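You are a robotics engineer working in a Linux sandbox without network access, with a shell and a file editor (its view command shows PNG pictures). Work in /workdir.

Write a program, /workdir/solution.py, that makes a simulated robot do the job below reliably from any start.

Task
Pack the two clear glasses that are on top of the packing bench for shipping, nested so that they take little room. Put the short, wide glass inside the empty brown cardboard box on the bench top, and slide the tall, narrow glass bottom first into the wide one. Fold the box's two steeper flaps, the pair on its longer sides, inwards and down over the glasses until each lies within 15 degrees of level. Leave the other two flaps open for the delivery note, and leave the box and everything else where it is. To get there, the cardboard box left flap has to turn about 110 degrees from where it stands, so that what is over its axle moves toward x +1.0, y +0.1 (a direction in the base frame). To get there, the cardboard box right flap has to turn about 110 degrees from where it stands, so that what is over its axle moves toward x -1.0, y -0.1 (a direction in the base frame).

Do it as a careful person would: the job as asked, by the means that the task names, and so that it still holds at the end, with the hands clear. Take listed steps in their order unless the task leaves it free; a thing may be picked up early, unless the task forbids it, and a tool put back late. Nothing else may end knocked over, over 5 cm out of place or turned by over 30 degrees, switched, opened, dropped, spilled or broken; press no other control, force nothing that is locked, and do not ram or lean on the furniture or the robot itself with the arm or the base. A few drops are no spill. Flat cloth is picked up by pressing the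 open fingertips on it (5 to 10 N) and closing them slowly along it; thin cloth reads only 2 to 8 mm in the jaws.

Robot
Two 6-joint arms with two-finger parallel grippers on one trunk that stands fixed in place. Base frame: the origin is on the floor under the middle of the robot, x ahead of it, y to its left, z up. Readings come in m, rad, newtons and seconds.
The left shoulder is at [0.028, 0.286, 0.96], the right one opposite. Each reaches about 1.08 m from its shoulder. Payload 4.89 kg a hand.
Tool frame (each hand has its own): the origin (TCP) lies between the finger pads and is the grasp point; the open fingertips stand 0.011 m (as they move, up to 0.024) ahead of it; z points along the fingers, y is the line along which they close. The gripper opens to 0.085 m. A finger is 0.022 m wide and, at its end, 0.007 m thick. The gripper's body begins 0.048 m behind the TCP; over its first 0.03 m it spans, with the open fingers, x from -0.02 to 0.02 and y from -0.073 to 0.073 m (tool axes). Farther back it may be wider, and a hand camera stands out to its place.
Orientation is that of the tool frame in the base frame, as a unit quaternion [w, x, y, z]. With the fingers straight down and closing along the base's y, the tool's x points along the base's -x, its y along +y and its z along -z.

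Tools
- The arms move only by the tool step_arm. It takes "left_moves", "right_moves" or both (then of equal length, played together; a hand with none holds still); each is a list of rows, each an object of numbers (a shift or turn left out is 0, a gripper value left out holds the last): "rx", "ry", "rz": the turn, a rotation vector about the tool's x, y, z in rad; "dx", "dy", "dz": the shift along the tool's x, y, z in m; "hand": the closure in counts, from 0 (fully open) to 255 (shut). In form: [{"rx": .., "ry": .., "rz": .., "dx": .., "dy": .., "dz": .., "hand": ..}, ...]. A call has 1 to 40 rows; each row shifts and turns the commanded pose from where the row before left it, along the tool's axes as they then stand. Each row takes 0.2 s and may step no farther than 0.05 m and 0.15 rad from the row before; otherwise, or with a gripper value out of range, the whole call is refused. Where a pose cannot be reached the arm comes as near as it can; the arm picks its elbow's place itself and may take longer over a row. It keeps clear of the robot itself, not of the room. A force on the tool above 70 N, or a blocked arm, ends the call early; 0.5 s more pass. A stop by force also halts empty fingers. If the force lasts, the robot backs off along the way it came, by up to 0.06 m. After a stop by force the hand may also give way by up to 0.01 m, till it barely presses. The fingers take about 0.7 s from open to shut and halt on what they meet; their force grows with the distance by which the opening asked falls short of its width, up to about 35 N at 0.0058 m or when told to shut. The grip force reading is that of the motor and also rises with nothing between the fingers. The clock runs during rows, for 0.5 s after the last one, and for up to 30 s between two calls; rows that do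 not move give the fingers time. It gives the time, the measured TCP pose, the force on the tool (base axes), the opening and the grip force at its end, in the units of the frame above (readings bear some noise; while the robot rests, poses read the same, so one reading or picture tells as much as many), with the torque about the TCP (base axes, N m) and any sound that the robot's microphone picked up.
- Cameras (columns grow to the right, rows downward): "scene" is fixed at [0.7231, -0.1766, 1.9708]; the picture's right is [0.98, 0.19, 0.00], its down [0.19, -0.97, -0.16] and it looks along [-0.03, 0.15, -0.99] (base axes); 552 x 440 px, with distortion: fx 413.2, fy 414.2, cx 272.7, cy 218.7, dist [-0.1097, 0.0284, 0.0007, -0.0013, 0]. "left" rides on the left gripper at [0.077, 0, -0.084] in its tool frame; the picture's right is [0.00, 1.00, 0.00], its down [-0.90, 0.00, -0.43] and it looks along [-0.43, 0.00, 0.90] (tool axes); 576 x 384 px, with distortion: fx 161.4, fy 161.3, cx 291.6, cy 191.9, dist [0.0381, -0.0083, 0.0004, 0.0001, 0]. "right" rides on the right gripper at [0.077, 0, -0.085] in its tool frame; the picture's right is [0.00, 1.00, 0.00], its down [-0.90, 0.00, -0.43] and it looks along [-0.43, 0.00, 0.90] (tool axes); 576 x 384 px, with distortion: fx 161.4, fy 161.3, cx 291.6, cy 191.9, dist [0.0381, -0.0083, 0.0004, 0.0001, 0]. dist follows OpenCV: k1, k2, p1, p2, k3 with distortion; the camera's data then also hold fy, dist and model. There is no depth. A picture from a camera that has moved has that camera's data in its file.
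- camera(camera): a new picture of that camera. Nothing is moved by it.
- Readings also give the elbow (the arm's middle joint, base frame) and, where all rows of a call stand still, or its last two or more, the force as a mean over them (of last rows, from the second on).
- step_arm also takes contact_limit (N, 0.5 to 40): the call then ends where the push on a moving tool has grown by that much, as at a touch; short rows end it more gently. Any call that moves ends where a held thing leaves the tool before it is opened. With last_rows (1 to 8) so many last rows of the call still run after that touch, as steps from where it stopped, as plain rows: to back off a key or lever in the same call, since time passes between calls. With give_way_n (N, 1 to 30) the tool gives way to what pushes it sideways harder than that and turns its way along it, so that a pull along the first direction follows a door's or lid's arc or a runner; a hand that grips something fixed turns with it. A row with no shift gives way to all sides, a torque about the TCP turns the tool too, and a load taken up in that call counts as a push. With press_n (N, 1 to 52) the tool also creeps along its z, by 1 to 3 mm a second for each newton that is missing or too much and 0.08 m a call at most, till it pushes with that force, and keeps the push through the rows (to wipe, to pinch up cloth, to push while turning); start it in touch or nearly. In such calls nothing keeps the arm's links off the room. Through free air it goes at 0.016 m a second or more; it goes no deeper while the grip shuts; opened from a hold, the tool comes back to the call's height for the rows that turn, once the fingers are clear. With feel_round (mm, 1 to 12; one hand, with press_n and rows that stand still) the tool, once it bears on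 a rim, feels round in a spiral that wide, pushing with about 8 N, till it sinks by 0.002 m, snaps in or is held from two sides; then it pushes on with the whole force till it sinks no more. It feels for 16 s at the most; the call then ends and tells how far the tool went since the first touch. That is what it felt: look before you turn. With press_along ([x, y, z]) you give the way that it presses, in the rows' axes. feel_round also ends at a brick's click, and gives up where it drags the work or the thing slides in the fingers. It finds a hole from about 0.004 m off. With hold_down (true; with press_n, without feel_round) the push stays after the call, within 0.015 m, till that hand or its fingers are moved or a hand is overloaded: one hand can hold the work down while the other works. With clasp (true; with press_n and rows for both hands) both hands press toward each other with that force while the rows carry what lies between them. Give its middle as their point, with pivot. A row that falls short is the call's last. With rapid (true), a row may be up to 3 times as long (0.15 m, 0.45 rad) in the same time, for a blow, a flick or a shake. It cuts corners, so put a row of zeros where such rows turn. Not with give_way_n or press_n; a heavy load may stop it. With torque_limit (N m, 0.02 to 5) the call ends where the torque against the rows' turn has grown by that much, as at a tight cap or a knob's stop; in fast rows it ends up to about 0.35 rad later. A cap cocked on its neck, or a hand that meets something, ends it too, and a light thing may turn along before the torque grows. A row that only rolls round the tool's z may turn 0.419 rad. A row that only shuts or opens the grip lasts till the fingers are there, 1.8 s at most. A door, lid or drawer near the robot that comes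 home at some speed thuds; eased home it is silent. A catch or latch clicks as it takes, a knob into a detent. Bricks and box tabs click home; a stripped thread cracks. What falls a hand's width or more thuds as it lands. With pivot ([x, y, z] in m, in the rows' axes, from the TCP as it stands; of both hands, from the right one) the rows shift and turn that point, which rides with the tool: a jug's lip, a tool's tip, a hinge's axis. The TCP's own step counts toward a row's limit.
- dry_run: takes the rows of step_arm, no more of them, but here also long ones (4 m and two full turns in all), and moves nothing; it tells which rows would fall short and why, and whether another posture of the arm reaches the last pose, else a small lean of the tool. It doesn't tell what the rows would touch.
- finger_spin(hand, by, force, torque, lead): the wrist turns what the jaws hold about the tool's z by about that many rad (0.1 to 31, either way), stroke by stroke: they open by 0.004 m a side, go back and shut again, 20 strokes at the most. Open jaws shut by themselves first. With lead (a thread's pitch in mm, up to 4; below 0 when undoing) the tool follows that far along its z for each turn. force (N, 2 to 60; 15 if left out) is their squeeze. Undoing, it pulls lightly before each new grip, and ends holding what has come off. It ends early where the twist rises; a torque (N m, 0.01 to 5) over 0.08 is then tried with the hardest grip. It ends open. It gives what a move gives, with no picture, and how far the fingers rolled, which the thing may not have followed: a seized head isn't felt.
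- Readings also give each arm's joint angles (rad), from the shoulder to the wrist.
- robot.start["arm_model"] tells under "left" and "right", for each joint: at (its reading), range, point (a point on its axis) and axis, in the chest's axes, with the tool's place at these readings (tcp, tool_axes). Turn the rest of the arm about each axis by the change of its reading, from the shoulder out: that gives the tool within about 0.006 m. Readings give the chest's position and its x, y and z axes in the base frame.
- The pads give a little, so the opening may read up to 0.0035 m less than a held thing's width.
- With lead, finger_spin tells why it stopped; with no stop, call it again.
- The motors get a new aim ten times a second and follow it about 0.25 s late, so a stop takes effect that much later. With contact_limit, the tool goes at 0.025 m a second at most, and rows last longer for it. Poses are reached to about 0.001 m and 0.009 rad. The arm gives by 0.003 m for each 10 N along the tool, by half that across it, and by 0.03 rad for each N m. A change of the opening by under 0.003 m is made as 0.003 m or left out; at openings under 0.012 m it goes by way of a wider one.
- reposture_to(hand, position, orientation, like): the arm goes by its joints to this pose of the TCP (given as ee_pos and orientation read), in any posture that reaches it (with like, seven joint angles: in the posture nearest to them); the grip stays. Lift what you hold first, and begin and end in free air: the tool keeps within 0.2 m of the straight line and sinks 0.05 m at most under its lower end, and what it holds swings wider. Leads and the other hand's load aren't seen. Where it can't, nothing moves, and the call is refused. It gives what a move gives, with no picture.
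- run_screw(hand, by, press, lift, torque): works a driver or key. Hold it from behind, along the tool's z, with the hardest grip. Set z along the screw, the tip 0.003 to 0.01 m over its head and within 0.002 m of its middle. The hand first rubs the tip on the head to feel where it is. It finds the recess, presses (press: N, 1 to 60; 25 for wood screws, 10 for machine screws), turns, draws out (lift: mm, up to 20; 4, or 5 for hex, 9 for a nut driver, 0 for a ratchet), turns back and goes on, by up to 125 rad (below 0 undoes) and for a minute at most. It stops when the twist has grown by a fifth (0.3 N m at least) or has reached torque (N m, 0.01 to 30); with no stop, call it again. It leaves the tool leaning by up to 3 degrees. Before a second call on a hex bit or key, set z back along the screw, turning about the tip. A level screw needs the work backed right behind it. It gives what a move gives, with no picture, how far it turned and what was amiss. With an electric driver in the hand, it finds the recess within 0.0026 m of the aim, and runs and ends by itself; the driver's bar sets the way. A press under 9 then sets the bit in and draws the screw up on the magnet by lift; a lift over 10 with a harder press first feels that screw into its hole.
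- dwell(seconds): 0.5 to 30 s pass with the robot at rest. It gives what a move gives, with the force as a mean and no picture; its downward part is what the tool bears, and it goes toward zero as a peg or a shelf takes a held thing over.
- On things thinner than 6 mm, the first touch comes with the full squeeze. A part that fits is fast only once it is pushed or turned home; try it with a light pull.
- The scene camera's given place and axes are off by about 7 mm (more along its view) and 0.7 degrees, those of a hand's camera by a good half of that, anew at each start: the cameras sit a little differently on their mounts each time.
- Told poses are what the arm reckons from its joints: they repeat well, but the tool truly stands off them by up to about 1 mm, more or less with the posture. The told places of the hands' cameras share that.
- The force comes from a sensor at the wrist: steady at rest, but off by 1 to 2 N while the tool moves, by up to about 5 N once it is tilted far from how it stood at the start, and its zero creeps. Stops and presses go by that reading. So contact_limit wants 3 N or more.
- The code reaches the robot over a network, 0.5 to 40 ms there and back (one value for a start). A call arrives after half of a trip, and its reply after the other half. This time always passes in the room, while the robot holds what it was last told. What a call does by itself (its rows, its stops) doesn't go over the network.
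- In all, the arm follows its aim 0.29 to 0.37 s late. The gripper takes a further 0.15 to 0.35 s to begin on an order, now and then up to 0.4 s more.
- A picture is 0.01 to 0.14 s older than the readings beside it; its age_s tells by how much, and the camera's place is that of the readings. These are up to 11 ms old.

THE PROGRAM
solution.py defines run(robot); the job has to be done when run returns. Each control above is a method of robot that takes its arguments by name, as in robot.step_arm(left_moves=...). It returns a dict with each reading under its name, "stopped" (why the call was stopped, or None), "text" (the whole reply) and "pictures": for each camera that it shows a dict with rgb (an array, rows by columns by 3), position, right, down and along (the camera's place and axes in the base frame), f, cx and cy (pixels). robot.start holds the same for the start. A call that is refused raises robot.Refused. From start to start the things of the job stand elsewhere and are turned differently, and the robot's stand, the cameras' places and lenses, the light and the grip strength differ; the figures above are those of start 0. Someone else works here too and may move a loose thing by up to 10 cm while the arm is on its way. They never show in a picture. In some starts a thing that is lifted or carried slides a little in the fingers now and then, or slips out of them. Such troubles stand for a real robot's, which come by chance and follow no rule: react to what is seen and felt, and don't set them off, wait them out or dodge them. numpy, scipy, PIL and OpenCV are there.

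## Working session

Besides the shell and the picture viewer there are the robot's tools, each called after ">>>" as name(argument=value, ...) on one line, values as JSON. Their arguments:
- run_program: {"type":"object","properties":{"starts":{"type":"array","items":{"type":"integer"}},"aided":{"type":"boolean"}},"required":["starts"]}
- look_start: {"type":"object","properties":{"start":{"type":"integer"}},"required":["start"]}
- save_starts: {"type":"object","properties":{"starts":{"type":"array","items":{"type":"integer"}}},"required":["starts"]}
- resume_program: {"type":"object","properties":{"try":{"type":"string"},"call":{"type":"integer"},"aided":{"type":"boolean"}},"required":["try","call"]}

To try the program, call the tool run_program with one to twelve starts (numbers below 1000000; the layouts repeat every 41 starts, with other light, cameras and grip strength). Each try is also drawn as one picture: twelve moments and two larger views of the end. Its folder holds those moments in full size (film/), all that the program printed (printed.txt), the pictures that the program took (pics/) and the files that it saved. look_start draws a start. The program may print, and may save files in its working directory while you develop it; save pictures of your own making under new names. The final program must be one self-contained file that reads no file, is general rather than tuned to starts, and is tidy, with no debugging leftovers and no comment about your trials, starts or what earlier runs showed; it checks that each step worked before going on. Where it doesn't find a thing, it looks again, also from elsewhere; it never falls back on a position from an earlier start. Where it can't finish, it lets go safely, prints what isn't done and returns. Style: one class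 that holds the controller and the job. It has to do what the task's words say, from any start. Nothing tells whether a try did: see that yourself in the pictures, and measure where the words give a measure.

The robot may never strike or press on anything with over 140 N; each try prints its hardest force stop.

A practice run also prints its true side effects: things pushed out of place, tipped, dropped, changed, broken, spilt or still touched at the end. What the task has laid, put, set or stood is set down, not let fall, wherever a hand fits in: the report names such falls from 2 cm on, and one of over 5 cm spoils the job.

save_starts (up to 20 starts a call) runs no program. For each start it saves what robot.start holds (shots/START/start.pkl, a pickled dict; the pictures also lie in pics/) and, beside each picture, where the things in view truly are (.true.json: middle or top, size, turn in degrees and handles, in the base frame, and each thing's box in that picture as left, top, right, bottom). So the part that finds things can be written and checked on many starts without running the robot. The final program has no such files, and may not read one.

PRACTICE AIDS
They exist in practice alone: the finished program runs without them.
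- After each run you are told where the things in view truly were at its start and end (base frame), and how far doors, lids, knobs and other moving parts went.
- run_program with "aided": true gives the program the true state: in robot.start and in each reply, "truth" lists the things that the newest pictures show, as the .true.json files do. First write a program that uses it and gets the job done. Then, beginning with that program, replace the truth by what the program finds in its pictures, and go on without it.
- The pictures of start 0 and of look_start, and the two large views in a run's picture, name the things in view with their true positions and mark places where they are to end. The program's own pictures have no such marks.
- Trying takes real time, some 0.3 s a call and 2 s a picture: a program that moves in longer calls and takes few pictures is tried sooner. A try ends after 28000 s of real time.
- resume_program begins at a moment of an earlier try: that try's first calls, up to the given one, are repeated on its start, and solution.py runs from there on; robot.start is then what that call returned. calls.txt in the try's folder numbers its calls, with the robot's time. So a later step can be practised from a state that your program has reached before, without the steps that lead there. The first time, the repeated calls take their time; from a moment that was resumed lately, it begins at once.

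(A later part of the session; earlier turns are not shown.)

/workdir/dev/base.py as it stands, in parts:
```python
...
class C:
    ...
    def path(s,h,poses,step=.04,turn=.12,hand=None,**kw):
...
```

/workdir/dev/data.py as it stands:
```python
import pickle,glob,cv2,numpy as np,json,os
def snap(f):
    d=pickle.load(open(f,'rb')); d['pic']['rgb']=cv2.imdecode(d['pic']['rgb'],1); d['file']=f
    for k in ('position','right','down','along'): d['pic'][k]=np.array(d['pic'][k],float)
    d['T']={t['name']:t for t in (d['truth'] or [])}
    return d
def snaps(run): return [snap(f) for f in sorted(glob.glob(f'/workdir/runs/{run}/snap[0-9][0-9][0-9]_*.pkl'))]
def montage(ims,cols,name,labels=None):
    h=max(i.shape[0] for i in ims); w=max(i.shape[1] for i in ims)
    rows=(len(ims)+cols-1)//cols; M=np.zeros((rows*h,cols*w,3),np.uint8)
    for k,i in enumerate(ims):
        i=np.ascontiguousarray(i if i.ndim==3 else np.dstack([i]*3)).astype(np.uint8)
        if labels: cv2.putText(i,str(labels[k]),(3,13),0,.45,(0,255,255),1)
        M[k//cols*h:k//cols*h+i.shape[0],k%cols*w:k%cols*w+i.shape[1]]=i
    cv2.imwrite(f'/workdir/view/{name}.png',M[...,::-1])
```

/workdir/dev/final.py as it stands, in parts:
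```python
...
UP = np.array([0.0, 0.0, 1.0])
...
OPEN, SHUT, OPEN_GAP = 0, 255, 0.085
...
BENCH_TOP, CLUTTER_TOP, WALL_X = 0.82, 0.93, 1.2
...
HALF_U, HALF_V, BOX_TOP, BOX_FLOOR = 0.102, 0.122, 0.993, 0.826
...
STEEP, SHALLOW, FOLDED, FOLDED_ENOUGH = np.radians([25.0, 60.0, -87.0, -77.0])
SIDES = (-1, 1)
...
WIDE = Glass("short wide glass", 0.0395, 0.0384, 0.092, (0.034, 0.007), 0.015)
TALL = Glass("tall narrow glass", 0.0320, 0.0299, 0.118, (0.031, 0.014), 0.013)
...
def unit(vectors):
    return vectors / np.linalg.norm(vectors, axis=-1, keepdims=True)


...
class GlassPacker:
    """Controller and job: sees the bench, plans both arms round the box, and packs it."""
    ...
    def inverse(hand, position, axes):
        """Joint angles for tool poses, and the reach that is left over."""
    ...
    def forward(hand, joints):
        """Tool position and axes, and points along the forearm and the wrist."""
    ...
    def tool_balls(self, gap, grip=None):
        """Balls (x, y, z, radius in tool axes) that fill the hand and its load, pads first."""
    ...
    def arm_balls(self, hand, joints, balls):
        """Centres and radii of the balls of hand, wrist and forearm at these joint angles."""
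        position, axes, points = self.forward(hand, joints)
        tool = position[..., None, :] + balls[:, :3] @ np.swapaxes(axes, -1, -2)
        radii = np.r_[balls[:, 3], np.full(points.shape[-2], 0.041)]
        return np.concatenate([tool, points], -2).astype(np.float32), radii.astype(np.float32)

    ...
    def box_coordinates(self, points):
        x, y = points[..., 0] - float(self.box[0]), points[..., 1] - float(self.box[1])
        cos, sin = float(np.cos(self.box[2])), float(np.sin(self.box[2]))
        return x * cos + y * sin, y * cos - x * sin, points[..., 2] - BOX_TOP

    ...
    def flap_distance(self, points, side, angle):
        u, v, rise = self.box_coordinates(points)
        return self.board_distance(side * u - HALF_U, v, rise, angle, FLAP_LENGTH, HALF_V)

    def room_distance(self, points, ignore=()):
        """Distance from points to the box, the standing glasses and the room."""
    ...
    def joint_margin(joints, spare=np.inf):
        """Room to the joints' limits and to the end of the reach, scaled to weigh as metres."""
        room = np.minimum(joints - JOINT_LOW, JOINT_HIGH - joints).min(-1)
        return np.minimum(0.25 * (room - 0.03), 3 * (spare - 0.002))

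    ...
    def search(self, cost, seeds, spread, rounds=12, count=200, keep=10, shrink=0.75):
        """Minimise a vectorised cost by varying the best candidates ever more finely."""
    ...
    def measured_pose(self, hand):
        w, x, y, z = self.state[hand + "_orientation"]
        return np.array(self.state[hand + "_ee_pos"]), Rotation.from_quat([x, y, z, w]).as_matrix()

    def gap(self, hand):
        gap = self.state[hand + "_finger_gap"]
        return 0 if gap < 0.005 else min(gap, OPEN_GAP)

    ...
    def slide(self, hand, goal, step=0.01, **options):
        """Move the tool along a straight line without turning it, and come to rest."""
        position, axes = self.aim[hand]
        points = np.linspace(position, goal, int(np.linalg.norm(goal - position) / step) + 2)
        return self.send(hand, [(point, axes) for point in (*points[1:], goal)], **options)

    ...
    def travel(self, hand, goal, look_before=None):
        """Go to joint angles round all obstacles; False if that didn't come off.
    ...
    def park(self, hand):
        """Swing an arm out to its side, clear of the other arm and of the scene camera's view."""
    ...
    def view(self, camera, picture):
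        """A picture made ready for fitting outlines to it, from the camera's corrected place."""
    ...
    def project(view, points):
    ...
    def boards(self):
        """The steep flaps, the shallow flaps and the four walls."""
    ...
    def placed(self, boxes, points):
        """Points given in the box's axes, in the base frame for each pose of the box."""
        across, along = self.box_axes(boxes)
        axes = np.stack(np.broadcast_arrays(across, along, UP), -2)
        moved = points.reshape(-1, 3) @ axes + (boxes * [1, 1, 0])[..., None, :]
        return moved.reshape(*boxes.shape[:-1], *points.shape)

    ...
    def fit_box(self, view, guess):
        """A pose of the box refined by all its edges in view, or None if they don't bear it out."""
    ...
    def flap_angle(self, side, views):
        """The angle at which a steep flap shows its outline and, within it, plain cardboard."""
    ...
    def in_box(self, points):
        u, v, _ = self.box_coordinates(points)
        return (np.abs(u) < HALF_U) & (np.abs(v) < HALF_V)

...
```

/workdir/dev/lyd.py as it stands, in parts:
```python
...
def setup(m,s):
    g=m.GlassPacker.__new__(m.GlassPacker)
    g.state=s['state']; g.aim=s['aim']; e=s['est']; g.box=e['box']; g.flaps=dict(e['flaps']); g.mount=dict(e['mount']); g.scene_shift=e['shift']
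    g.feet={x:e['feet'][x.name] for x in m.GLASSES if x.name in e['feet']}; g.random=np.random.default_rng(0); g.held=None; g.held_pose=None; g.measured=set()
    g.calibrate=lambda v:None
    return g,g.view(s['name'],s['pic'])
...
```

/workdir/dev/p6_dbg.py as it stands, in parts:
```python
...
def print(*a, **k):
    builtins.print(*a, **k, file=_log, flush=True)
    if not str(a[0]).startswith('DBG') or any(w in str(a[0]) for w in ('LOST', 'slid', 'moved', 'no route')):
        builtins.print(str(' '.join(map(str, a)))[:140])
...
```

```bash
cd /workdir; ls runs/017_start100 runs/017_start100/film; cat runs/017_start100/printed.txt; cat runs/017_start100/calls.txt | cut -c1-200 | sed -n 1,60p; cat dev/q1.py
```

```text
runs/017_start100:
calls.txt
film
film.png
log.txt
pics
printed.txt
snap001_scene.pkl
snap002_right.pkl
snap003_scene.pkl
snap004_right.pkl
snap005_scene.pkl
snap006_right.pkl
snap007_right.pkl
snap008_right.pkl
snap009_scene.pkl
snap010_right.pkl
snap011_scene.pkl
snap012_right.pkl
snap013_right.pkl
snap014_scene.pkl
snap015_right.pkl
snap016_right.pkl
snap017_right.pkl
snap018_scene.pkl
snap019_right.pkl
snap020_scene.pkl
snap021_right.pkl
snap022_right.pkl
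snap023_scene.pkl
snap024_right.pkl
snap025_scene.pkl
snap026_left.pkl
snap027_scene.pkl
snap028_left.pkl
snap029_scene.pkl
solution.py

runs/017_start100/film:
00_0s.png
01_12s.png
02_24s.png
03_43s.png
04_46s.png
05_59s.png
06_76s.png
07_86s.png
08_98s.png
09_114s.png
10_120s.png
11_135s.png
Done: the glasses are nested in the box and both steep flaps lie level.
1 3.4 s step_arm
2 6.8 s step_arm
3 6.9 s camera
4 12.0 s step_arm
5 12.0 s camera
6 16.0 s step_arm
7 16.1 s camera
8 24.3 s step_arm
9 24.4 s camera
10 24.5 s camera
11 26.4 s step_arm
12 26.5 s camera
13 28.0 s step_arm
14 30.9 s step_arm
15 32.7 s step_arm
16 32.7 s camera
17 34.6 s step_arm
18 42.8 s step_arm
19 42.8 s camera
20 42.9 s camera
21 45.9 s step_arm
22 46.0 s camera
23 46.1 s camera
24 48.5 s step_arm
25 51.1 s step_arm
26 52.1 s step_arm
27 54.0 s step_arm
28 54.0 s camera
29 59.3 s step_arm
30 59.3 s camera
31 59.4 s camera
32 61.2 s step_arm
33 61.3 s camera
34 62.9 s step_arm
35 65.7 s step_arm
36 67.7 s step_arm
37 67.7 s camera
38 69.7 s step_arm
39 76.1 s step_arm
40 76.1 s camera
41 76.2 s camera
42 78.8 s step_arm
43 78.8 s camera
44 78.9 s camera
45 83.3 s step_arm
46 86.0 s step_arm
47 87.5 s step_arm
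48 89.3 s step_arm
49 89.3 s camera
50 93.2 s step_arm
51 97.6 s step_arm
52 97.7 s camera
53 97.8 s camera
54 100.9 s step_arm
55 105.7 s step_arm
56 107.8 s step_arm
57 107.8 s camera
58 107.9 s camera
59 113.9 s step_arm
60 116.0 s step_arm
from data import *
import sys
r=sys.argv[1]; S=snaps(r)
idx=[int(a) for a in sys.argv[2:]]
def crop(s):
    im=s['pic']['rgb']
    return im[40:340,130:450] if s['name']!='scene' else cv2.resize(im,(376,300),interpolation=cv2.INTER_AREA)
montage([crop(S[i-1]) for i in idx],4,'m',[f"{i} {S[i-1]['tag']} {S[i-1]['state']['t']}" for i in idx])
```

```bash
cd /workdir/dev; python3 - <<'E'
from data import *
import cv2, numpy as np
S=snaps('017_start100')
ims=[]
for i in (5,9,11,14,18,20):
    im=S[i-1]['pic']['rgb']
    ims.append(cv2.resize(im[40:280,190:430],None,fx=2,fy=2,interpolation=cv2.INTER_CUBIC))
montage(ims,3,'m',[str(i) for i in (5,9,11,14,18,20)])
E
```

```text
(no output)
```

View /workdir/view/m.png

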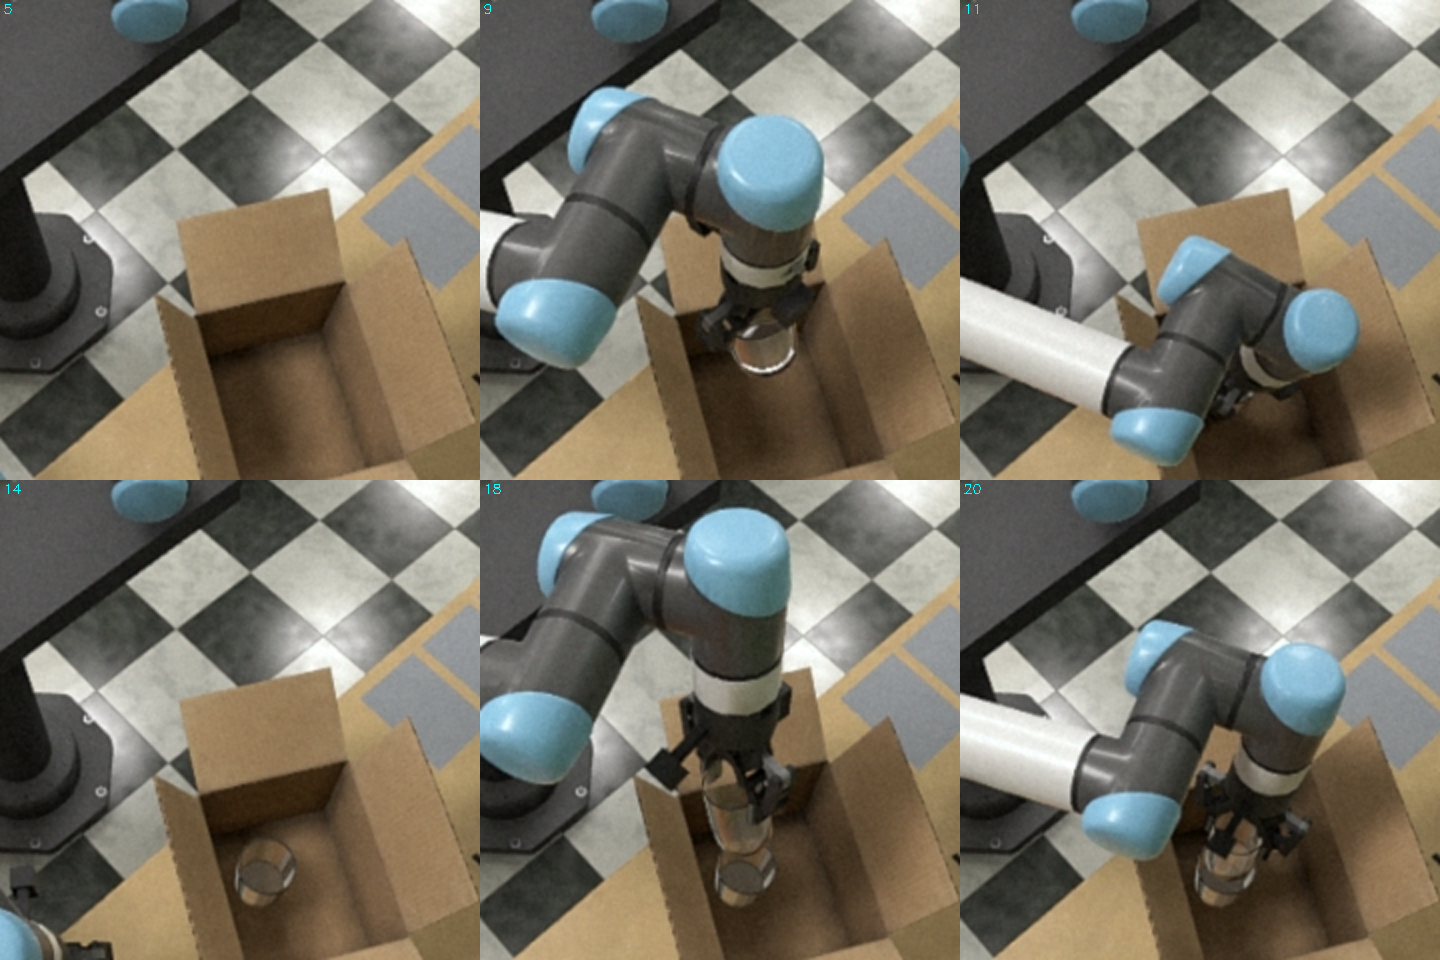

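```bash
cd /workdir/dev; cat lyd.py; cat offl.py | head -40; python3 - <<'E'
import sys; sys.path.insert(0,'/workdir/dev')
from data import *
import importlib, numpy as np
import final as m
from lyd import setup
np.set_printoptions(precision=4,suppress=True,linewidth=150)
S=snaps('017_start100')
for i in (10,12):
    s=S[i-1]
    g=setup(m,s)
    g.box=np.array([0.7862,0.0264,1.0757])
    p,a=g.aim['right']
    for dz in ((0,-0.048) if i==10 else (0,)):
        j,_=g.inverse('right',p+dz*m.UP,a)
        balls=g.tool_balls(0.085)
        c,r=g.arm_balls('right',j,balls)
        print(i,dz,j, s['state']['right_joint angles'])
        for side in (-1,1):
            d=g.flap_distance(c,side,m.STEEP)-r
            k=np.argsort(d)[:5]
            print(side,[(int(x)-len(balls),round(float(d[x]),4)) for x in k])
E
```

```text
from data import *
from offl import load
import re,types
def dataset():
    D=[]
    for r in sorted(glob.glob('/workdir/runs/01[34]_*')):
        heads=[]
        for l in open(r+'/log.txt'):
            m=re.match(r'DBG laid (\d+) (\w+ glass) \[(.*?)\]',l)
            if m: heads.append((int(m[1]),float(m[3].split(',')[2])))
        if not heads:
            n=0
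            for l in open(r+'/log.txt'):
                m=re.match(r'DBG   look (\d+)',l)
                if m: n=int(m[1])
                m=re.match(r'laid \[(.*?)\]',l)
                if m: heads.append((n,float(m[1].split()[2])))
        S=snaps(os.path.basename(r))
        for n,h in heads:
            for k in (n-1,n,n+1,n+2):
                if k>len(S): continue
                s=S[k-1]
                for name in ('tea glass','drinking glass'):
                    t=s['T'].get(name)
                    if t and t['centre'][2]<(.862 if name[0]=='t' else .855) and s['held'] is None:
                        y=np.radians(t['yaw']+90); y+=np.pi*(np.cos(y-h)<0)
                        if abs(np.sin(y-h))>.3: y=h
                        D.append(dict(s=s,name=name,pose=np.r_[t['centre'][:2],y],kind=['after','scene','pause','hover'][k-n+1],run=os.path.basename(r),k=k))
    return D
def setup(m,s):
    g=m.GlassPacker.__new__(m.GlassPacker)
    g.state=s['state']; g.aim=s['aim']; e=s['est']; g.box=e['box']; g.flaps=dict(e['flaps']); g.mount=dict(e['mount']); g.scene_shift=e['shift']
    g.feet={x:e['feet'][x.name] for x in m.GLASSES if x.name in e['feet']}; g.random=np.random.default_rng(0); g.held=None; g.held_pose=None; g.measured=set()
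    g.calibrate=lambda v:None
    return g,g.view(s['name'],s['pic'])
if __name__=='__main__':
    D=dataset(); print(len(D)); 
    m=load(('p1_head','p2_kin','p3_move','p4_see'))
    ims=[]
    for d in D:
        if d['kind']!='scene': continue
        g,v=setup(m,d['s']); x,y=g.project(v,np.r_[d['pose'][:2],.852]); x,y=int(x),int(y)
        im=cv2.copyMakeBorder(d['s']['pic']['rgb'],40,40,40,40,0)[y:y+80,x:x+80]
        ims.append(cv2.resize(im,None,fx=2.4,fy=2.4,interpolation=cv2.INTER_CUBIC))
    montage(ims,7,'m')
import pickle,json,time,sys,types
import numpy as np
def load(parts=('p1_head','p2_kin'),extra=''):
    src=''.join(open(f'/workdir/dev/{p}.py').read() for p in parts)+extra
    m=types.ModuleType('m'); exec(compile(src,'sol','exec'),m.__dict__); return m
MP='''    def measured_pose(self, hand):
        w, x, y, z = self.state[hand + "_orientation"]
        return np.array(self.state[hand + "_ee_pos"]), Rotation.from_quat([x, y, z, w]).as_matrix()
'''
def truth(s):
    T={}
    for c in ['scene','left','right']:
        for t in json.load(open(f'/workdir/shots/{s}/pics/000_{c}.true.json'))['things']: T.setdefault(t['name'],t)
    return T
def packer(m,s,settruth=True):
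    r=types.SimpleNamespace(start=pickle.load(open(f'/workdir/shots/{s}/start.pkl','rb')))
    g=m.GlassPacker(r); T=truth(s)
    if settruth:
        b=T['cardboard box']; g.box=np.array([*b['centre'][:2],np.radians(b['yaw'])])
        g.feet={m.WIDE:np.array([*T['tea glass']['centre'][:2],.82]),m.TALL:np.array([*T['drinking glass']['centre'][:2],.82])}
    return gTraceback (most recent call last):
  File "<stdin>", line 11, in <module>
AttributeError: 'tuple' object has no attribute 'box' and no __dict__ for setting new attributes
```

```bash
cd /workdir/dev; python3 - <<'E'
import sys; sys.path.insert(0,'/workdir/dev')
from data import *
import importlib, numpy as np
import final as m
from lyd import setup
np.set_printoptions(precision=4,suppress=True,linewidth=150)
S=snaps('017_start100')
for i in (10,12):
    s=S[i-1]
    g,v=setup(m,s)
    g.box=np.array([0.7862,0.0264,1.0757])
    p,a=g.aim['right']
    for dz in (0,-0.048):
        j,_=g.inverse('right',p+dz*m.UP,a)
        balls=g.tool_balls(0.085)
        c,r=g.arm_balls('right',j,balls)
        print(i,dz,p,j, s['state']['right_joint angles'])
        for side in (-1,1):
            d=g.flap_distance(c,side,m.STEEP)-r
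            k=np.argsort(d)[:5]
            print(side,[(int(x)-len(balls),round(float(d[x]),4)) for x in k])
        d=g.room_distance(c,m.GLASSES)-r
        k=np.argsort(d)[:7]
        print('all',[(int(x),int(x)-len(balls),round(float(d[x]),4)) for x in k])
E
```

```text
10 0 [0.7455 0.0212 0.9477] [0.3963 1.1059 0.3202 1.1676 1.536  0.1294] [0.396, 1.096, 0.0, 0.34, 1.182, 1.536, 0.127]
-1 [(-21, 0.0253), (-20, 0.0312), (-9, 0.0345), (-22, 0.0379), (-18, 0.0425)]
1 [(-14, 0.0563), (-15, 0.0589), (-13, 0.0616), (-12, 0.071), (-11, 0.0731)]
all [(9, -21, 0.0242), (2, -28, 0.0311), (10, -20, 0.0312), (8, -22, 0.0325), (3, -27, 0.0334), (21, -9, 0.0345), (15, -15, 0.0374)]
10 -0.048 [0.7455 0.0212 0.9477] [0.3963 1.0849 0.4845 1.3109 1.536  0.1294] [0.396, 1.096, 0.0, 0.34, 1.182, 1.536, 0.127]
-1 [(5, 0.0138), (-9, 0.0142), (4, 0.0156), (6, 0.0191), (-8, 0.0248)]
1 [(-13, 0.0544), (-14, 0.0631), (-6, 0.0652), (-11, 0.067), (-5, 0.0699)]
all [(35, 5, 0.0138), (21, -9, 0.0142), (34, 4, 0.0156), (36, 6, 0.0191), (22, -8, 0.0213), (9, -21, 0.0242), (10, -20, 0.0288)]
12 0 [0.745  0.0206 0.9483] [0.396  1.0968 0.3368 1.1777 1.5368 0.1284] [0.396, 1.089, 0.0, 0.353, 1.189, 1.538, 0.127]
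-1 [(-21, 0.0244), (-20, 0.0306), (-9, 0.0338), (-22, 0.0369), (-18, 0.0418)]
1 [(-14, 0.0573), (-15, 0.0597), (-13, 0.0627), (-12, 0.0719), (-11, 0.0742)]
all [(9, -21, 0.0234), (2, -28, 0.0304), (10, -20, 0.0306), (8, -22, 0.0318), (3, -27, 0.0326), (21, -9, 0.0338), (0, -30, 0.037)]
12 -0.048 [0.745  0.0206 0.9483] [0.396  1.0782 0.4962 1.3184 1.5368 0.1284] [0.396, 1.089, 0.0, 0.353, 1.189, 1.538, 0.127]
-1 [(-9, 0.0135), (5, 0.0142), (4, 0.0166), (6, 0.0191), (-8, 0.0241)]
1 [(-13, 0.0551), (-14, 0.0636), (-6, 0.0662), (-11, 0.0678), (-5, 0.0711)]
all [(21, -9, 0.0135), (35, 5, 0.0142), (34, 4, 0.0166), (36, 6, 0.0191), (22, -8, 0.0211), (9, -21, 0.0234), (10, -20, 0.028)]
```

```bash
cd /workdir/dev; cat > ov.py <<'E'
import sys; sys.path.insert(0,'/workdir/dev')
from data import *
import numpy as np, cv2
import final as m
from lyd import setup
S=snaps(sys.argv[1])
ims=[]
K=4
for i in map(int,sys.argv[2:]):
    s=S[i-1]
    g,v=setup(m,s)
    hand='right'
    p,a=g.aim[hand]
    j,_=g.inverse(hand,p,a)
    balls=g.tool_balls(g.gap(hand))
    c,r=g.arm_balls(hand,j,balls)
    x,y=g.project(v,c)
    cx,cy=int(x[-8]),int(y[-8])
    im=cv2.copyMakeBorder(s['pic']['rgb'],200,200,200,200,0)[cy+200-90:cy+200+70,cx+200-70:cx+200+110]
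    im=cv2.resize(im,None,fx=K,fy=K,interpolation=cv2.INTER_CUBIC)
    def px(x,y): return (int(round((x-cx+70+.5)*K-.5)),int(round((y-cy+90+.5)*K-.5)))
    for k in range(len(balls)-6,len(c)):
        d=(c[k]-v.position)@v.axes[:,2]
        cv2.circle(im,px(x[k],y[k]),int(r[k]/d*v.lens[0]*K),(255,0,0),1)
    for b in g.placed(g.box,g.boards()[:2]):
        xx,yy=g.project(v,b)
        cv2.polylines(im,[np.array([px(*q) for q in zip(xx,yy)])],True,(0,255,0),1)
    ims.append(im)
montage(ims,2,'m')
E
python3 ov.py 017_start100 9 11 18 20
```

```text
(no output)
```

View /workdir/view/m.png

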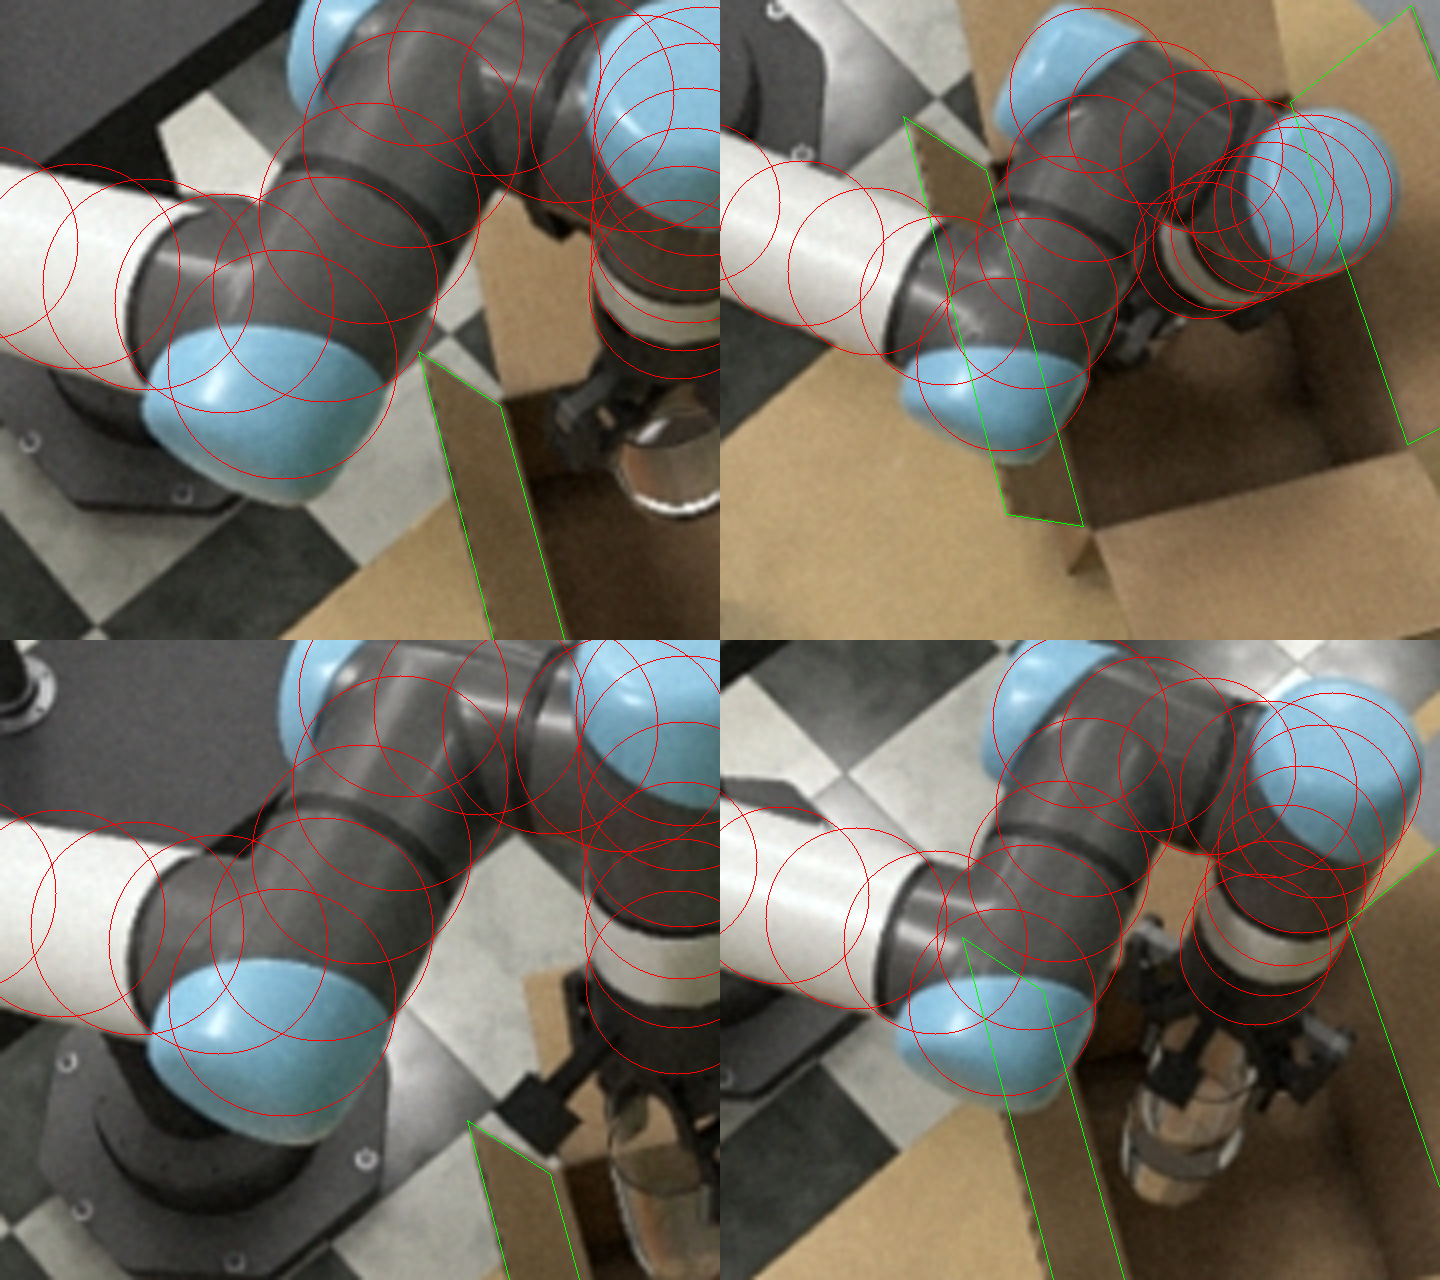

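```bash
cd /workdir/dev; cat > cl.py <<'E'
import sys; sys.path.insert(0,'/workdir/dev')
from data import *
import numpy as np, pickle, glob, os
import final as m
np.set_printoptions(precision=1,suppress=True,linewidth=170)
def mk(s):
    g=m.GlassPacker.__new__(m.GlassPacker)
    g.state=s['state']; g.aim=s['aim']; e=s['est']; g.box=e['box']; g.flaps=dict(e['flaps']); g.mount=dict(e['mount']); g.scene_shift=e['shift']
    g.feet={}; g.random=np.random.default_rng(0); g.held=None; g.held_pose=None; g.measured=set(); g.calibrate=lambda v:None
    return g
for r in sorted(glob.glob('/workdir/runs/'+sys.argv[1])):
    try: S=snaps(os.path.basename(r))
    except Exception as e: continue
    for k,s in enumerate(S):
        if s.get('tag')!='measure<put': continue
        g=mk(s); hand=s['name']; p,a=g.aim[hand]
        if not g.in_box(p): continue
        j,_=g.inverse(hand,p-0.048*m.UP,a); balls=g.tool_balls(0.085); c,rr=g.arm_balls(hand,j,balls)
        d=g.room_distance(c)-rr; n=len(balls)
        nxt=next((t for t in S[k+1:] if t['name']=='scene'),None); first=next(t for t in S if t['tag']=='tour<locate_glasses')
        res=[]
        for t in (first,nxt):
            h=mk(t); v=h.view('scene',t['pic']); b=h.fit_box(v,h.box)
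            if b is None: res.append(None); continue
            h.box=b
            res.append((b,[np.degrees(h.flap_angle(sd,[v])) for sd in (-1,1)]))
        out='' if res[0] is None or res[1] is None else f"shift {(res[1][0]-res[0][0])*1000} flaps {np.array(res[0][1])} {np.array(res[1][1])}"
        print(os.path.basename(r),k+1,f"tool {d[:n].min()*1000:.0f} arm",(d[n:]*1000).round().astype(int)[2:],out)
        break
E
python3 cl.py '0[01][5789]_*' 2>&1 | tail -40
```

```text
015_start0 23 tool 22 arm [62 43 37 38 34 44 55 25 53 79 89] shift [-1.1  0.7 -6.3] flaps [24. 24.] [24. 25.]
015_start17 27 tool 32 arm [ 54  44  44  31  57  88 115  81  74  67  61] shift [-0.   0.2  1.5] flaps [24. 25.] [25. 25.]
017_start100 12 tool 14 arm [ 51  30  16  14  19  31  47  60  77  94 112] shift [1.8 3.4 1.9] flaps [24. 24.] [27. 23.]
017_start101 12 tool 14 arm [25 13 25 15 40 36 31 15 35 53 48] shift [-0.4  0.2 -0.3] flaps [24. 23.] [24. 23.]
017_start86 28 tool 30 arm [63 40 27 26 33 42 51 53 69 83 82] shift [-0.   0.3 -0.6] flaps [23. 24.] [23. 24.]
017_start88 14 tool 28 arm [ 46  31  35  53  49  40  42  32  57  82 107] shift [-0.1  0.1 -1.2] flaps [21. 23.] [21. 23.]
017_start90 25 tool 32 arm [70 51 39 35 42 53 64 69 83 95 80] shift [-0.3  0.1 -2.3] flaps [22. 23.] [23. 23.]
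017_start92 12 tool 24 arm [23 22 39 25 55 53 50 36 49 45 42] shift [-0.2  0.5 -0.7] flaps [23. 26.] [23. 25.]
017_start93 12 tool 16 arm [30 19 31 21 46 42 38 23 43 49 44] shift [0.2 0.2 0.6] flaps [25. 23.] [25. 23.]
017_start95 27 tool 31 arm [ 83  65  52  43  53  65  77  58  80  99 106] shift [ 0.2 -0.5  0.5] flaps [22. 23.] [22. 24.]
017_start96 12 tool 29 arm [59 36 29 27 25 38 46 41 61 79 75] shift [0.1 0.6 3.9] flaps [27. 25.] [27. 25.]
017_start98 29 tool 18 arm [26 27 41 21 50 55 51 36 55 50 45] shift [ 0.  -0.2  0.1] flaps [25. 22.] [25. 22.]
```

```bash
cd /workdir/dev; cat > cl2.py <<'E'
import sys; sys.argv=['','none']
exec(open('cl.py').read())
for run,k in (('017_start100',12),('017_start101',12),('017_start93',12),('017_start98',29),('017_start92',12)):
    S=snaps(run); s=S[k-1]; g=mk(s); hand=s['name']; p,a=g.aim[hand]
    j,_=g.inverse(hand,p-0.048*m.UP,a); _,_,pts=g.forward(hand,j)
    aside=m.unit(pts[6]-pts[5]); end=pts[5]+0.018*aside
    e1=m.unit(np.cross(aside,m.UP)); e2=np.cross(aside,e1)
    out=[]
    for t in np.arange(-0.06,0.03,0.01):
        ring=end+t*aside+0.04*(np.cos(np.arange(72)*np.pi/36)[:,None]*e1+np.sin(np.arange(72)*np.pi/36)[:,None]*e2)
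        out.append(g.room_distance(ring).min()*1000)
    print(run,hand,end.round(4).tolist(),np.array(out))
E
python3 cl2.py
```

```text
017_start100 right [0.7644, -0.1179, 1.1596] [20.9 18.4 16.4 15.3 15.3 16.2 18.  20.7 23.9]
017_start101 right [0.8113, -0.2101, 1.1095] [ 1.6 10.3 19.3 28.4 37.5 45.  43.7 42.4 41.1]
017_start93 right [0.7362, -0.0429, 1.114] [ 7.5 16.6 25.7 34.8 43.9 49.4 48.4 47.3 46.2]
017_start98 right [0.7278, -0.0207, 1.1204] [ 6.4 15.5 24.5 33.5 42.6 51.7 60.7 61.5 60.3]
017_start92 right [0.688, 0.0446, 1.1174] [10.8 19.9 29.  38.1 47.2 56.3 58.3 57.5 56.6]
```

```bash
cd /workdir/dev; python3 - <<'E'
from data import *
import cv2, numpy as np
S=snaps('017_start100')
a,b=S[9]['pic']['rgb'],S[11]['pic']['rgb']
d=np.dstack([cv2.cvtColor(a,cv2.COLOR_RGB2GRAY),cv2.cvtColor(b,cv2.COLOR_RGB2GRAY),cv2.cvtColor(b,cv2.COLOR_RGB2GRAY)])
d=(255*(d/255.)**0.6).astype(np.uint8)
montage([a,b,d,S[7]['pic']['rgb']],2,'m')
E
```

```text
(no output)
```

View /workdir/view/m.png

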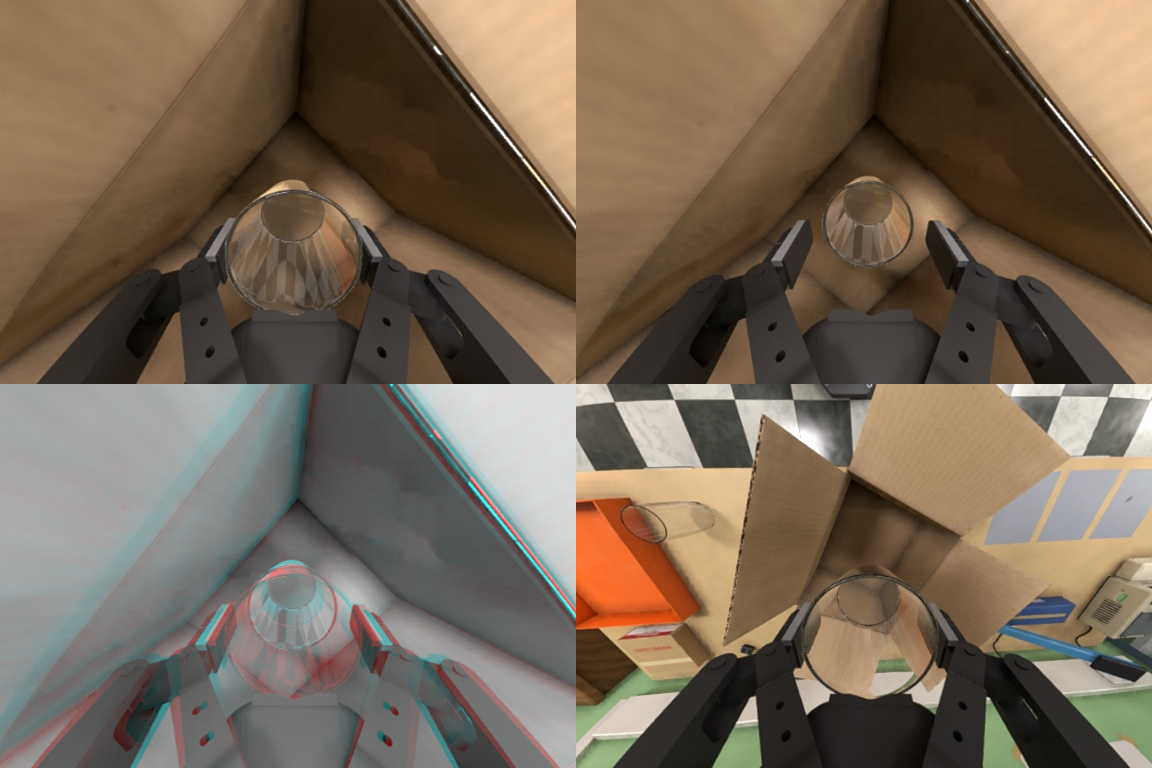

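```bash
cd /workdir; cat > solution.py <<'E'
import numpy as np
from scipy.spatial.transform import Rotation
def run(robot):
    s=robot.camera(camera='scene')
    s=robot.step_arm(right_moves=[{}])
    w,x,y,z=s['right_orientation']; R=Rotation.from_quat([x,y,z,w]).as_matrix()
    def show(s):
        t=robot.camera(camera='scene')['truth']
        t=t['things'] if isinstance(t,dict) else t
        print(round(s['right_ee_pos'][2],4),s['right_ft_force'],[(a['name'][-10:],a.get('centre'),a.get('yaw'),a.get('joint')) for a in t if 'cardboard' in a['name']])
    show(s)
    for d in (0.025,0.005,0.004,0.003,0.003,0.003,0.002,0.002):
        v=np.array([0,0,-d/2])@R
        s=robot.step_arm(right_moves=[dict(dx=v[0],dy=v[1],dz=v[2])]*2+[{}])
        show(s)
E
```

```text
(no output)
```

>>> resume_program(try="017_start100", call=23, aided=true)

```text
start 100: the program ran to its end; ended at 57 s after 19 calls; force stops 0; side effects: under carton left is still touched; tea glass is still touched; picture: runs/018_start100/film.png
truly, at the start (base frame, m): tea glass middle [0.923, -0.308, 0.866], turned 170.0 degrees; cardboard box middle [0.786, 0.025, 0.906], turned 62.0 degrees; drinking glass middle [0.7, -0.353, 0.879], turned 16.0 degrees; cardboard box left flap middle [0.725, -0.088, 1.048], turned to 25.0 degrees (shut -90.0, open 60.0); cardboard box right flap middle [0.847, 0.138, 1.048], turned to 25.0 degrees (shut -90.0, open 60.0); cardboard box back flap middle [0.632, 0.108, 1.027], turned to 60.0 degrees (shut -90.0, open 60.0)
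truly, at the end (base frame, m): tea glass middle [0.748, 0.02, 0.872], turned -18.0 degrees; cardboard box middle [0.788, 0.029, 0.906], turned 62.0 degrees; drinking glass middle [0.7, -0.353, 0.879], turned 16.0 degrees; cardboard box left flap middle [0.727, -0.086, 1.047], turned to 27.0 degrees (shut -90.0, open 60.0); cardboard box right flap middle [0.849, 0.142, 1.048], turned to 25.0 degrees (shut -90.0, open 60.0); cardboard box back flap middle [0.635, 0.111, 1.027], turned to 60.0 degrees (shut -90.0, open 60.0); brackets drawer middle [0.768, 0.1, 0.719], slid to 0.0 (shut 0.0, open 0.312); cardboard box front flap middle [0.942, -0.053, 1.027], turned to 60.0 degrees (shut -90.0, open 60.0); pry stick middle [0.997, 0.288, 0.823], turned 178.0 degrees; antistatic bag middle [0.72, 0.42, 0.82], its own corners [[0.635, 0.485, 0.82], [0.635, 0.355, 0.82], [0.805, 0.355, 0.82], [0.805, 0.485, 0.82]], 100% lying open
truly, parts that move: cardboard box left flap turns from -90 (shut) to 60 (open) degrees: 25 at the start, 25 to 27 on the way, 27 at the end; cardboard box right flap turns from -90 (shut) to 60 (open) degrees: 25 at the start, 25 to 25 on the way, 25 at the end; cardboard box back flap turns from -90 (shut) to 60 (open) degrees: 60 at the start, 60 to 60 on the way, 60 at the end; cardboard box front flap turns from -90 (shut) to 60 (open) degrees: 60 at the start, 60 to 60 on the way, 60 at the end; hire remotes drawer slides from 0 (shut) to 312 (open) mm: 0 at the start, 0 to 0 on the way, 0 at the end; brackets drawer slides from 0 (shut) to 312 (open) mm: 0 at the start, 0 to 0 on the way, 0 at the end
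d box', [0.786, 0.025, 0.906], 62.0, None), (' left flap', [0.725, -0.088, 1.048], None, None), ('right flap', [0.847, 0.138, 1.048], None, None), (' back flap', [0.632, 0.108, 1.027], None, None), ('front flap', [0.94, -0.058, 1.027], None, None)]
0.9229 [0.6, 0.3, -2.8] [('dboard box', [0.786, 0.025, 0.906], 62.0, None), (' left flap', [0.725, -0.088, 1.048], None, None), ('right flap', [0.847, 0.138, 1.048], None, None), (' back flap', [0.632, 0.108, 1.027], None, None), ('front flap', [0.94, -0.058, 1.027], None, None)]
0.9173 [0.8, 0.4, -2.9] [('dboard box', [0.786, 0.025, 0.906], 62.0, None), (' left flap', [0.725, -0.088, 1.048], None, None), ('right flap', [0.847, 0.138, 1.048], None, None), (' back flap', [0.632, 0.108, 1.027], None, None), ('front flap', [0.94, -0.058, 1.027], None, None)]
0.9133 [0.3, -0.1, -2.6] [('dboard box', [0.786, 0.025, 0.906], 62.0, None), (' left flap', [0.725, -0.088, 1.048], None, None), ('right flap', [0.847, 0.138, 1.048], None, None), (' back flap', [0.632, 0.108, 1.027], None, None), ('front flap', [0.94, -0.058, 1.027], None, None)]
0.9105 [0.8, 0.2, -2.8] [('dboard box', [0.786, 0.025, 0.906], 62.0, None), (' left flap', [0.725, -0.088, 1.048], None, None), ('right flap', [0.847, 0.138, 1.048], None, None), (' back flap', [0.632, 0.108, 1.027], None, None), ('front flap', [0.94, -0.058, 1.027], None, None)]
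0.9077 [0.6, 0.2, -2.5] [('dboard box', [0.786, 0.025, 0.906], 62.0, None), (' left flap', [0.725, -0.088, 1.048], None, None), ('right flap', [0.847, 0.138, 1.048], None, None), (' back flap', [0.632, 0.108, 1.027], None, None), ('front flap', [0.94, -0.058, 1.027], None, None)]
0.9047 [0.9, 0.0, -2.8] [('dboard box', [0.786, 0.025, 0.906], 62.0, None), (' left flap', [0.725, -0.088, 1.048], None, None), ('right flap', [0.847, 0.138, 1.048], None, None), (' back flap', [0.632, 0.108, 1.027], None, None), ('front flap', [0.94, -0.058, 1.027], None, None)]
0.9023 [0.5, 0.1, -2.8] [('dboard box', [0.786, 0.025, 0.906], 62.0, None), (' left flap', [0.725, -0.088, 1.048], None, None), ('right flap', [0.847, 0.138, 1.048], None, None), (' back flap', [0.632, 0.108, 1.027], None, None), ('front flap', [0.94, -0.058, 1.027], None, None)]
0.9007 [0.4, -0.2, -2.2] [('dboard box', [0.788, 0.029, 0.906], 62.0, None), (' left flap', [0.727, -0.086, 1.047], None, None), ('right flap', [0.849, 0.141, 1.048], None, None), (' back flap', [0.634, 0.111, 1.027], None, None), ('front flap', [0.942, -0.054, 1.027], None, None)]
```

```bash
cd /workdir/dev; cat > ex5.py <<'E'

class Probe(GlassPacker):
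    def truth(self):
        t=self.robot.camera(camera='scene')['truth']
        t=t['things'] if isinstance(t,dict) else t
        T={a['name']:a for a in t}
        return T
    def read(self):
        T=self.truth()
        out={}
        for n in ('cardboard box','cardboard box left flap','cardboard box right flap'):
            if n in T: out[n]=np.array(T[n]['centre'])
        return out,T
    def update(self):
        o,T=self.read()
        b=T['cardboard box']; yaw=np.radians(b['yaw']); yaw=(yaw+np.pi/2)%np.pi-np.pi/2
        self.box=np.array([*b['centre'][:2],yaw])
        for n in ('cardboard box left flap','cardboard box right flap'):
            u,v,r=self.box_coordinates(np.array(T[n]['centre']))
            self.flaps[int(np.sign(u))]=float(np.arctan2(abs(u)-HALF_U,r))
        for g,n in ((WIDE,'tea glass'),(TALL,'drinking glass')):
            if n in T: self.feet[g]=np.array([*T[n]['centre'][:2],BENCH_TOP])
    def run(self):
        self.park('right'); self.park('left'); self.update()
        hand='right'; balls=self.tool_balls(OPEN_GAP); n=len(balls)
        for k in TESTS:
            side=min(SIDES,key=lambda s:abs(self.flaps[s]-STEEP))
            def cost(j):
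                c,r=self.arm_balls(hand,j,balls)
                d=self.room_distance(c)-r
                own=self.flap_distance(c[:,n+k],side,self.flaps[side])-r[n+k]
                up=self.flap_distance(c[:,n+k]+np.float32(0.01)*UP.astype(np.float32),side,self.flaps[side])-r[n+k]-own
                far=np.linalg.norm(c-c[:,n+k,None],axis=-1)
                want=np.minimum(0.3*far,0.035)
                bad=np.maximum(want+own[:,None]-d,0).sum(-1)
                low=np.maximum(0.95-(c[...,2]-r).min(-1),0)
                return abs(own)+bad+low+np.maximum(0.009-up,0)*5+np.maximum(0.04-self.joint_margin(j),0)+np.maximum(0.45-j[:,2],0)*0.1
            seeds=self.random.uniform([-0.3,0.3,0.4,0,0.5,-2],[1.1,1.4,2.2,3.5,2.6,2],(30000,6))
            j,v=self.search(cost,seeds,np.array([.1,.1,.1,.2,.2,.4]),rounds=50,count=300,keep=20,shrink=0.92)
            if v>0.012: print('no pose',k,round(v,3)); continue
            p,a,_=self.forward(hand,j)
            if not self.travel(hand,self.inverse(hand,p+0.045*UP,a)[0]): print('no route',k); continue
            base,_=self.read(); hit=None
            for h in np.r_[0.028,0.024,np.arange(0.020,-0.009,-0.002)]:
                self.slide(hand,p+h*UP,0.004)
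                o,_=self.read()
                if max(np.abs(o[m]-base[m]).max() for m in o if m in base)>0.0012:
                    hit=h; break
            c,r=self.arm_balls(hand,self.inverse(hand,*self.measured_pose(hand))[0],balls)
            d=self.room_distance(c)-r
            print('ball',k,'side',side,round(np.degrees(self.flaps[side])),'hit',None if hit is None else round(hit,3),'d',(d[n-6:]*1000).round().astype(int).tolist(),'j',j.round(2).tolist())
            self.slide(hand,p+0.05*UP); self.update()
        self.park(hand)
TESTS=(1,3,4,5,6,7,8,9,10,12,-1,-3)
def run(robot):
    Probe(robot).run()
E
cat final.py ex5.py > ../solution.py
```

```text
(no output)
```

>>> resume_program(try="017_start100", call=2, aided=true)

```text
start 100: the program ran to its end; ended at 7 s after 1 calls; force stops 0; side effects: none; picture: runs/019_start100/film.png
truly, at the start (base frame, m): tea glass middle [0.923, -0.308, 0.866], turned 170.0 degrees; cardboard box middle [0.786, 0.025, 0.906], turned 62.0 degrees; drinking glass middle [0.7, -0.353, 0.879], turned 16.0 degrees; cardboard box left flap middle [0.725, -0.088, 1.048], turned to 25.0 degrees (shut -90.0, open 60.0); cardboard box right flap middle [0.847, 0.138, 1.048], turned to 25.0 degrees (shut -90.0, open 60.0); cardboard box back flap middle [0.632, 0.108, 1.027], turned to 60.0 degrees (shut -90.0, open 60.0)
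truly, at the end (base frame, m): tea glass middle [0.923, -0.308, 0.866], turned 170.0 degrees; cardboard box middle [0.786, 0.025, 0.906], turned 62.0 degrees; drinking glass middle [0.7, -0.353, 0.879], turned 16.0 degrees; cardboard box left flap middle [0.725, -0.088, 1.048], turned to 25.0 degrees (shut -90.0, open 60.0); cardboard box right flap middle [0.847, 0.138, 1.048], turned to 25.0 degrees (shut -90.0, open 60.0)
truly, parts that move: cardboard box left flap turns from -90 (shut) to 60 (open) degrees: 25 at the start, 25 to 25 on the way, 25 at the end; cardboard box right flap turns from -90 (shut) to 60 (open) degrees: 25 at the start, 25 to 25 on the way, 25 at the end; cardboard box back flap turns from -90 (shut) to 60 (open) degrees: 60 at the start, 60 to 60 on the way, 60 at the end
no pose 1 1.707
no pose 3 1.207
no pose 4 0.904
no pose 5 0.465
no pose 6 0.675
no pose 7 0.854
no pose 8 1.0
no pose 9 0.636
no pose 10 0.861
no pose 12 0.22
no pose -1 0.14
no pose -3 0.14
```

```bash
cd /workdir/dev; python3 - <<'E'
import sys; sys.argv=['','none']
exec(open('cl.py').read())
from final import *
np.set_printoptions(precision=3)
S=snaps('017_start100'); self=mk(S[2]); print(self.box,self.flaps)
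hand='right'; balls=self.tool_balls(OPEN_GAP); n=len(balls)
for k in (3,5,9,-1):
  for side in SIDES:
    def parts(j):
        c,r=self.arm_balls(hand,j,balls)
        d=self.room_distance(c)-r
        own=self.flap_distance(c[:,n+k],side,self.flaps[side])-r[n+k]
        up=self.flap_distance(c[:,n+k]+np.float32(0.01)*UP.astype(np.float32),side,self.flaps[side])-r[n+k]-own
        far=np.linalg.norm(c-c[:,n+k,None],axis=-1)
        want=np.minimum(0.3*far,0.035)
        bad=np.maximum(want+own[:,None]-d,0).sum(-1)
        low=np.maximum(0.95-(c[...,2]-r).min(-1),0)
        return np.array([abs(own),bad,low,np.maximum(0.009-up,0)*5,np.maximum(0.04-self.joint_margin(j),0),np.maximum(0.45-j[:,2],0)*0.1])
    seeds=self.random.uniform([-0.3,0.3,0.4,0,0.5,-2],[1.1,1.4,2.2,3.5,2.6,2],(30000,6))
    j,v=self.search(lambda j:parts(j).sum(0),seeds,np.array([.1,.1,.1,.2,.2,.4]),rounds=50,count=300,keep=20,shrink=0.92)
    print(k,side,j,parts(j[None]).T)
E
```

```text
[0.787 0.027 1.075] {-1: np.float64(0.4363323129985824), 1: np.float64(0.4363323129985824)}
3 -1 [ 0.565  1.026  0.657  3.577  1.331 -0.776] [[0. 0. 0. 0. 0. 0.]]
3 1 [ 0.892  1.565  0.19   0.19   0.901 -0.184] [[0.19  0.748 0.2   0.063 0.    0.026]]
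5 -1 [0.616 0.751 1.145 2.924 0.765 0.084] [[0. 0. 0. 0. 0. 0.]]
5 1 [0.791 1.571 0.038 0.038 1.758 0.122] [[0.059 0.2   0.145 0.067 0.038 0.041]]
9 -1 [0.222 0.962 0.711 3.048 1.507 1.302] [[0. 0. 0. 0. 0. 0.]]
9 1 [ 0.549  1.428  0.094  3.452  2.729 -0.083] [[0.03  0.566 0.    0.024 0.024 0.036]]
-1 -1 [0.392 0.554 1.228 0.306 2.008 1.439] [[0. 0. 0. 0. 0. 0.]]
-1 1 [ 0.574  1.224  0.265  1.119  2.649 -0.283] [[0.    0.109 0.    0.025 0.    0.019]]
```

```bash
cd /workdir/dev; sed -i 's/side=min(SIDES,key=lambda s:abs(self.flaps\[s\]-STEEP))/side=-1/' ex5.py; cat final.py ex5.py > ../solution.py
```

```text
(no output)
```

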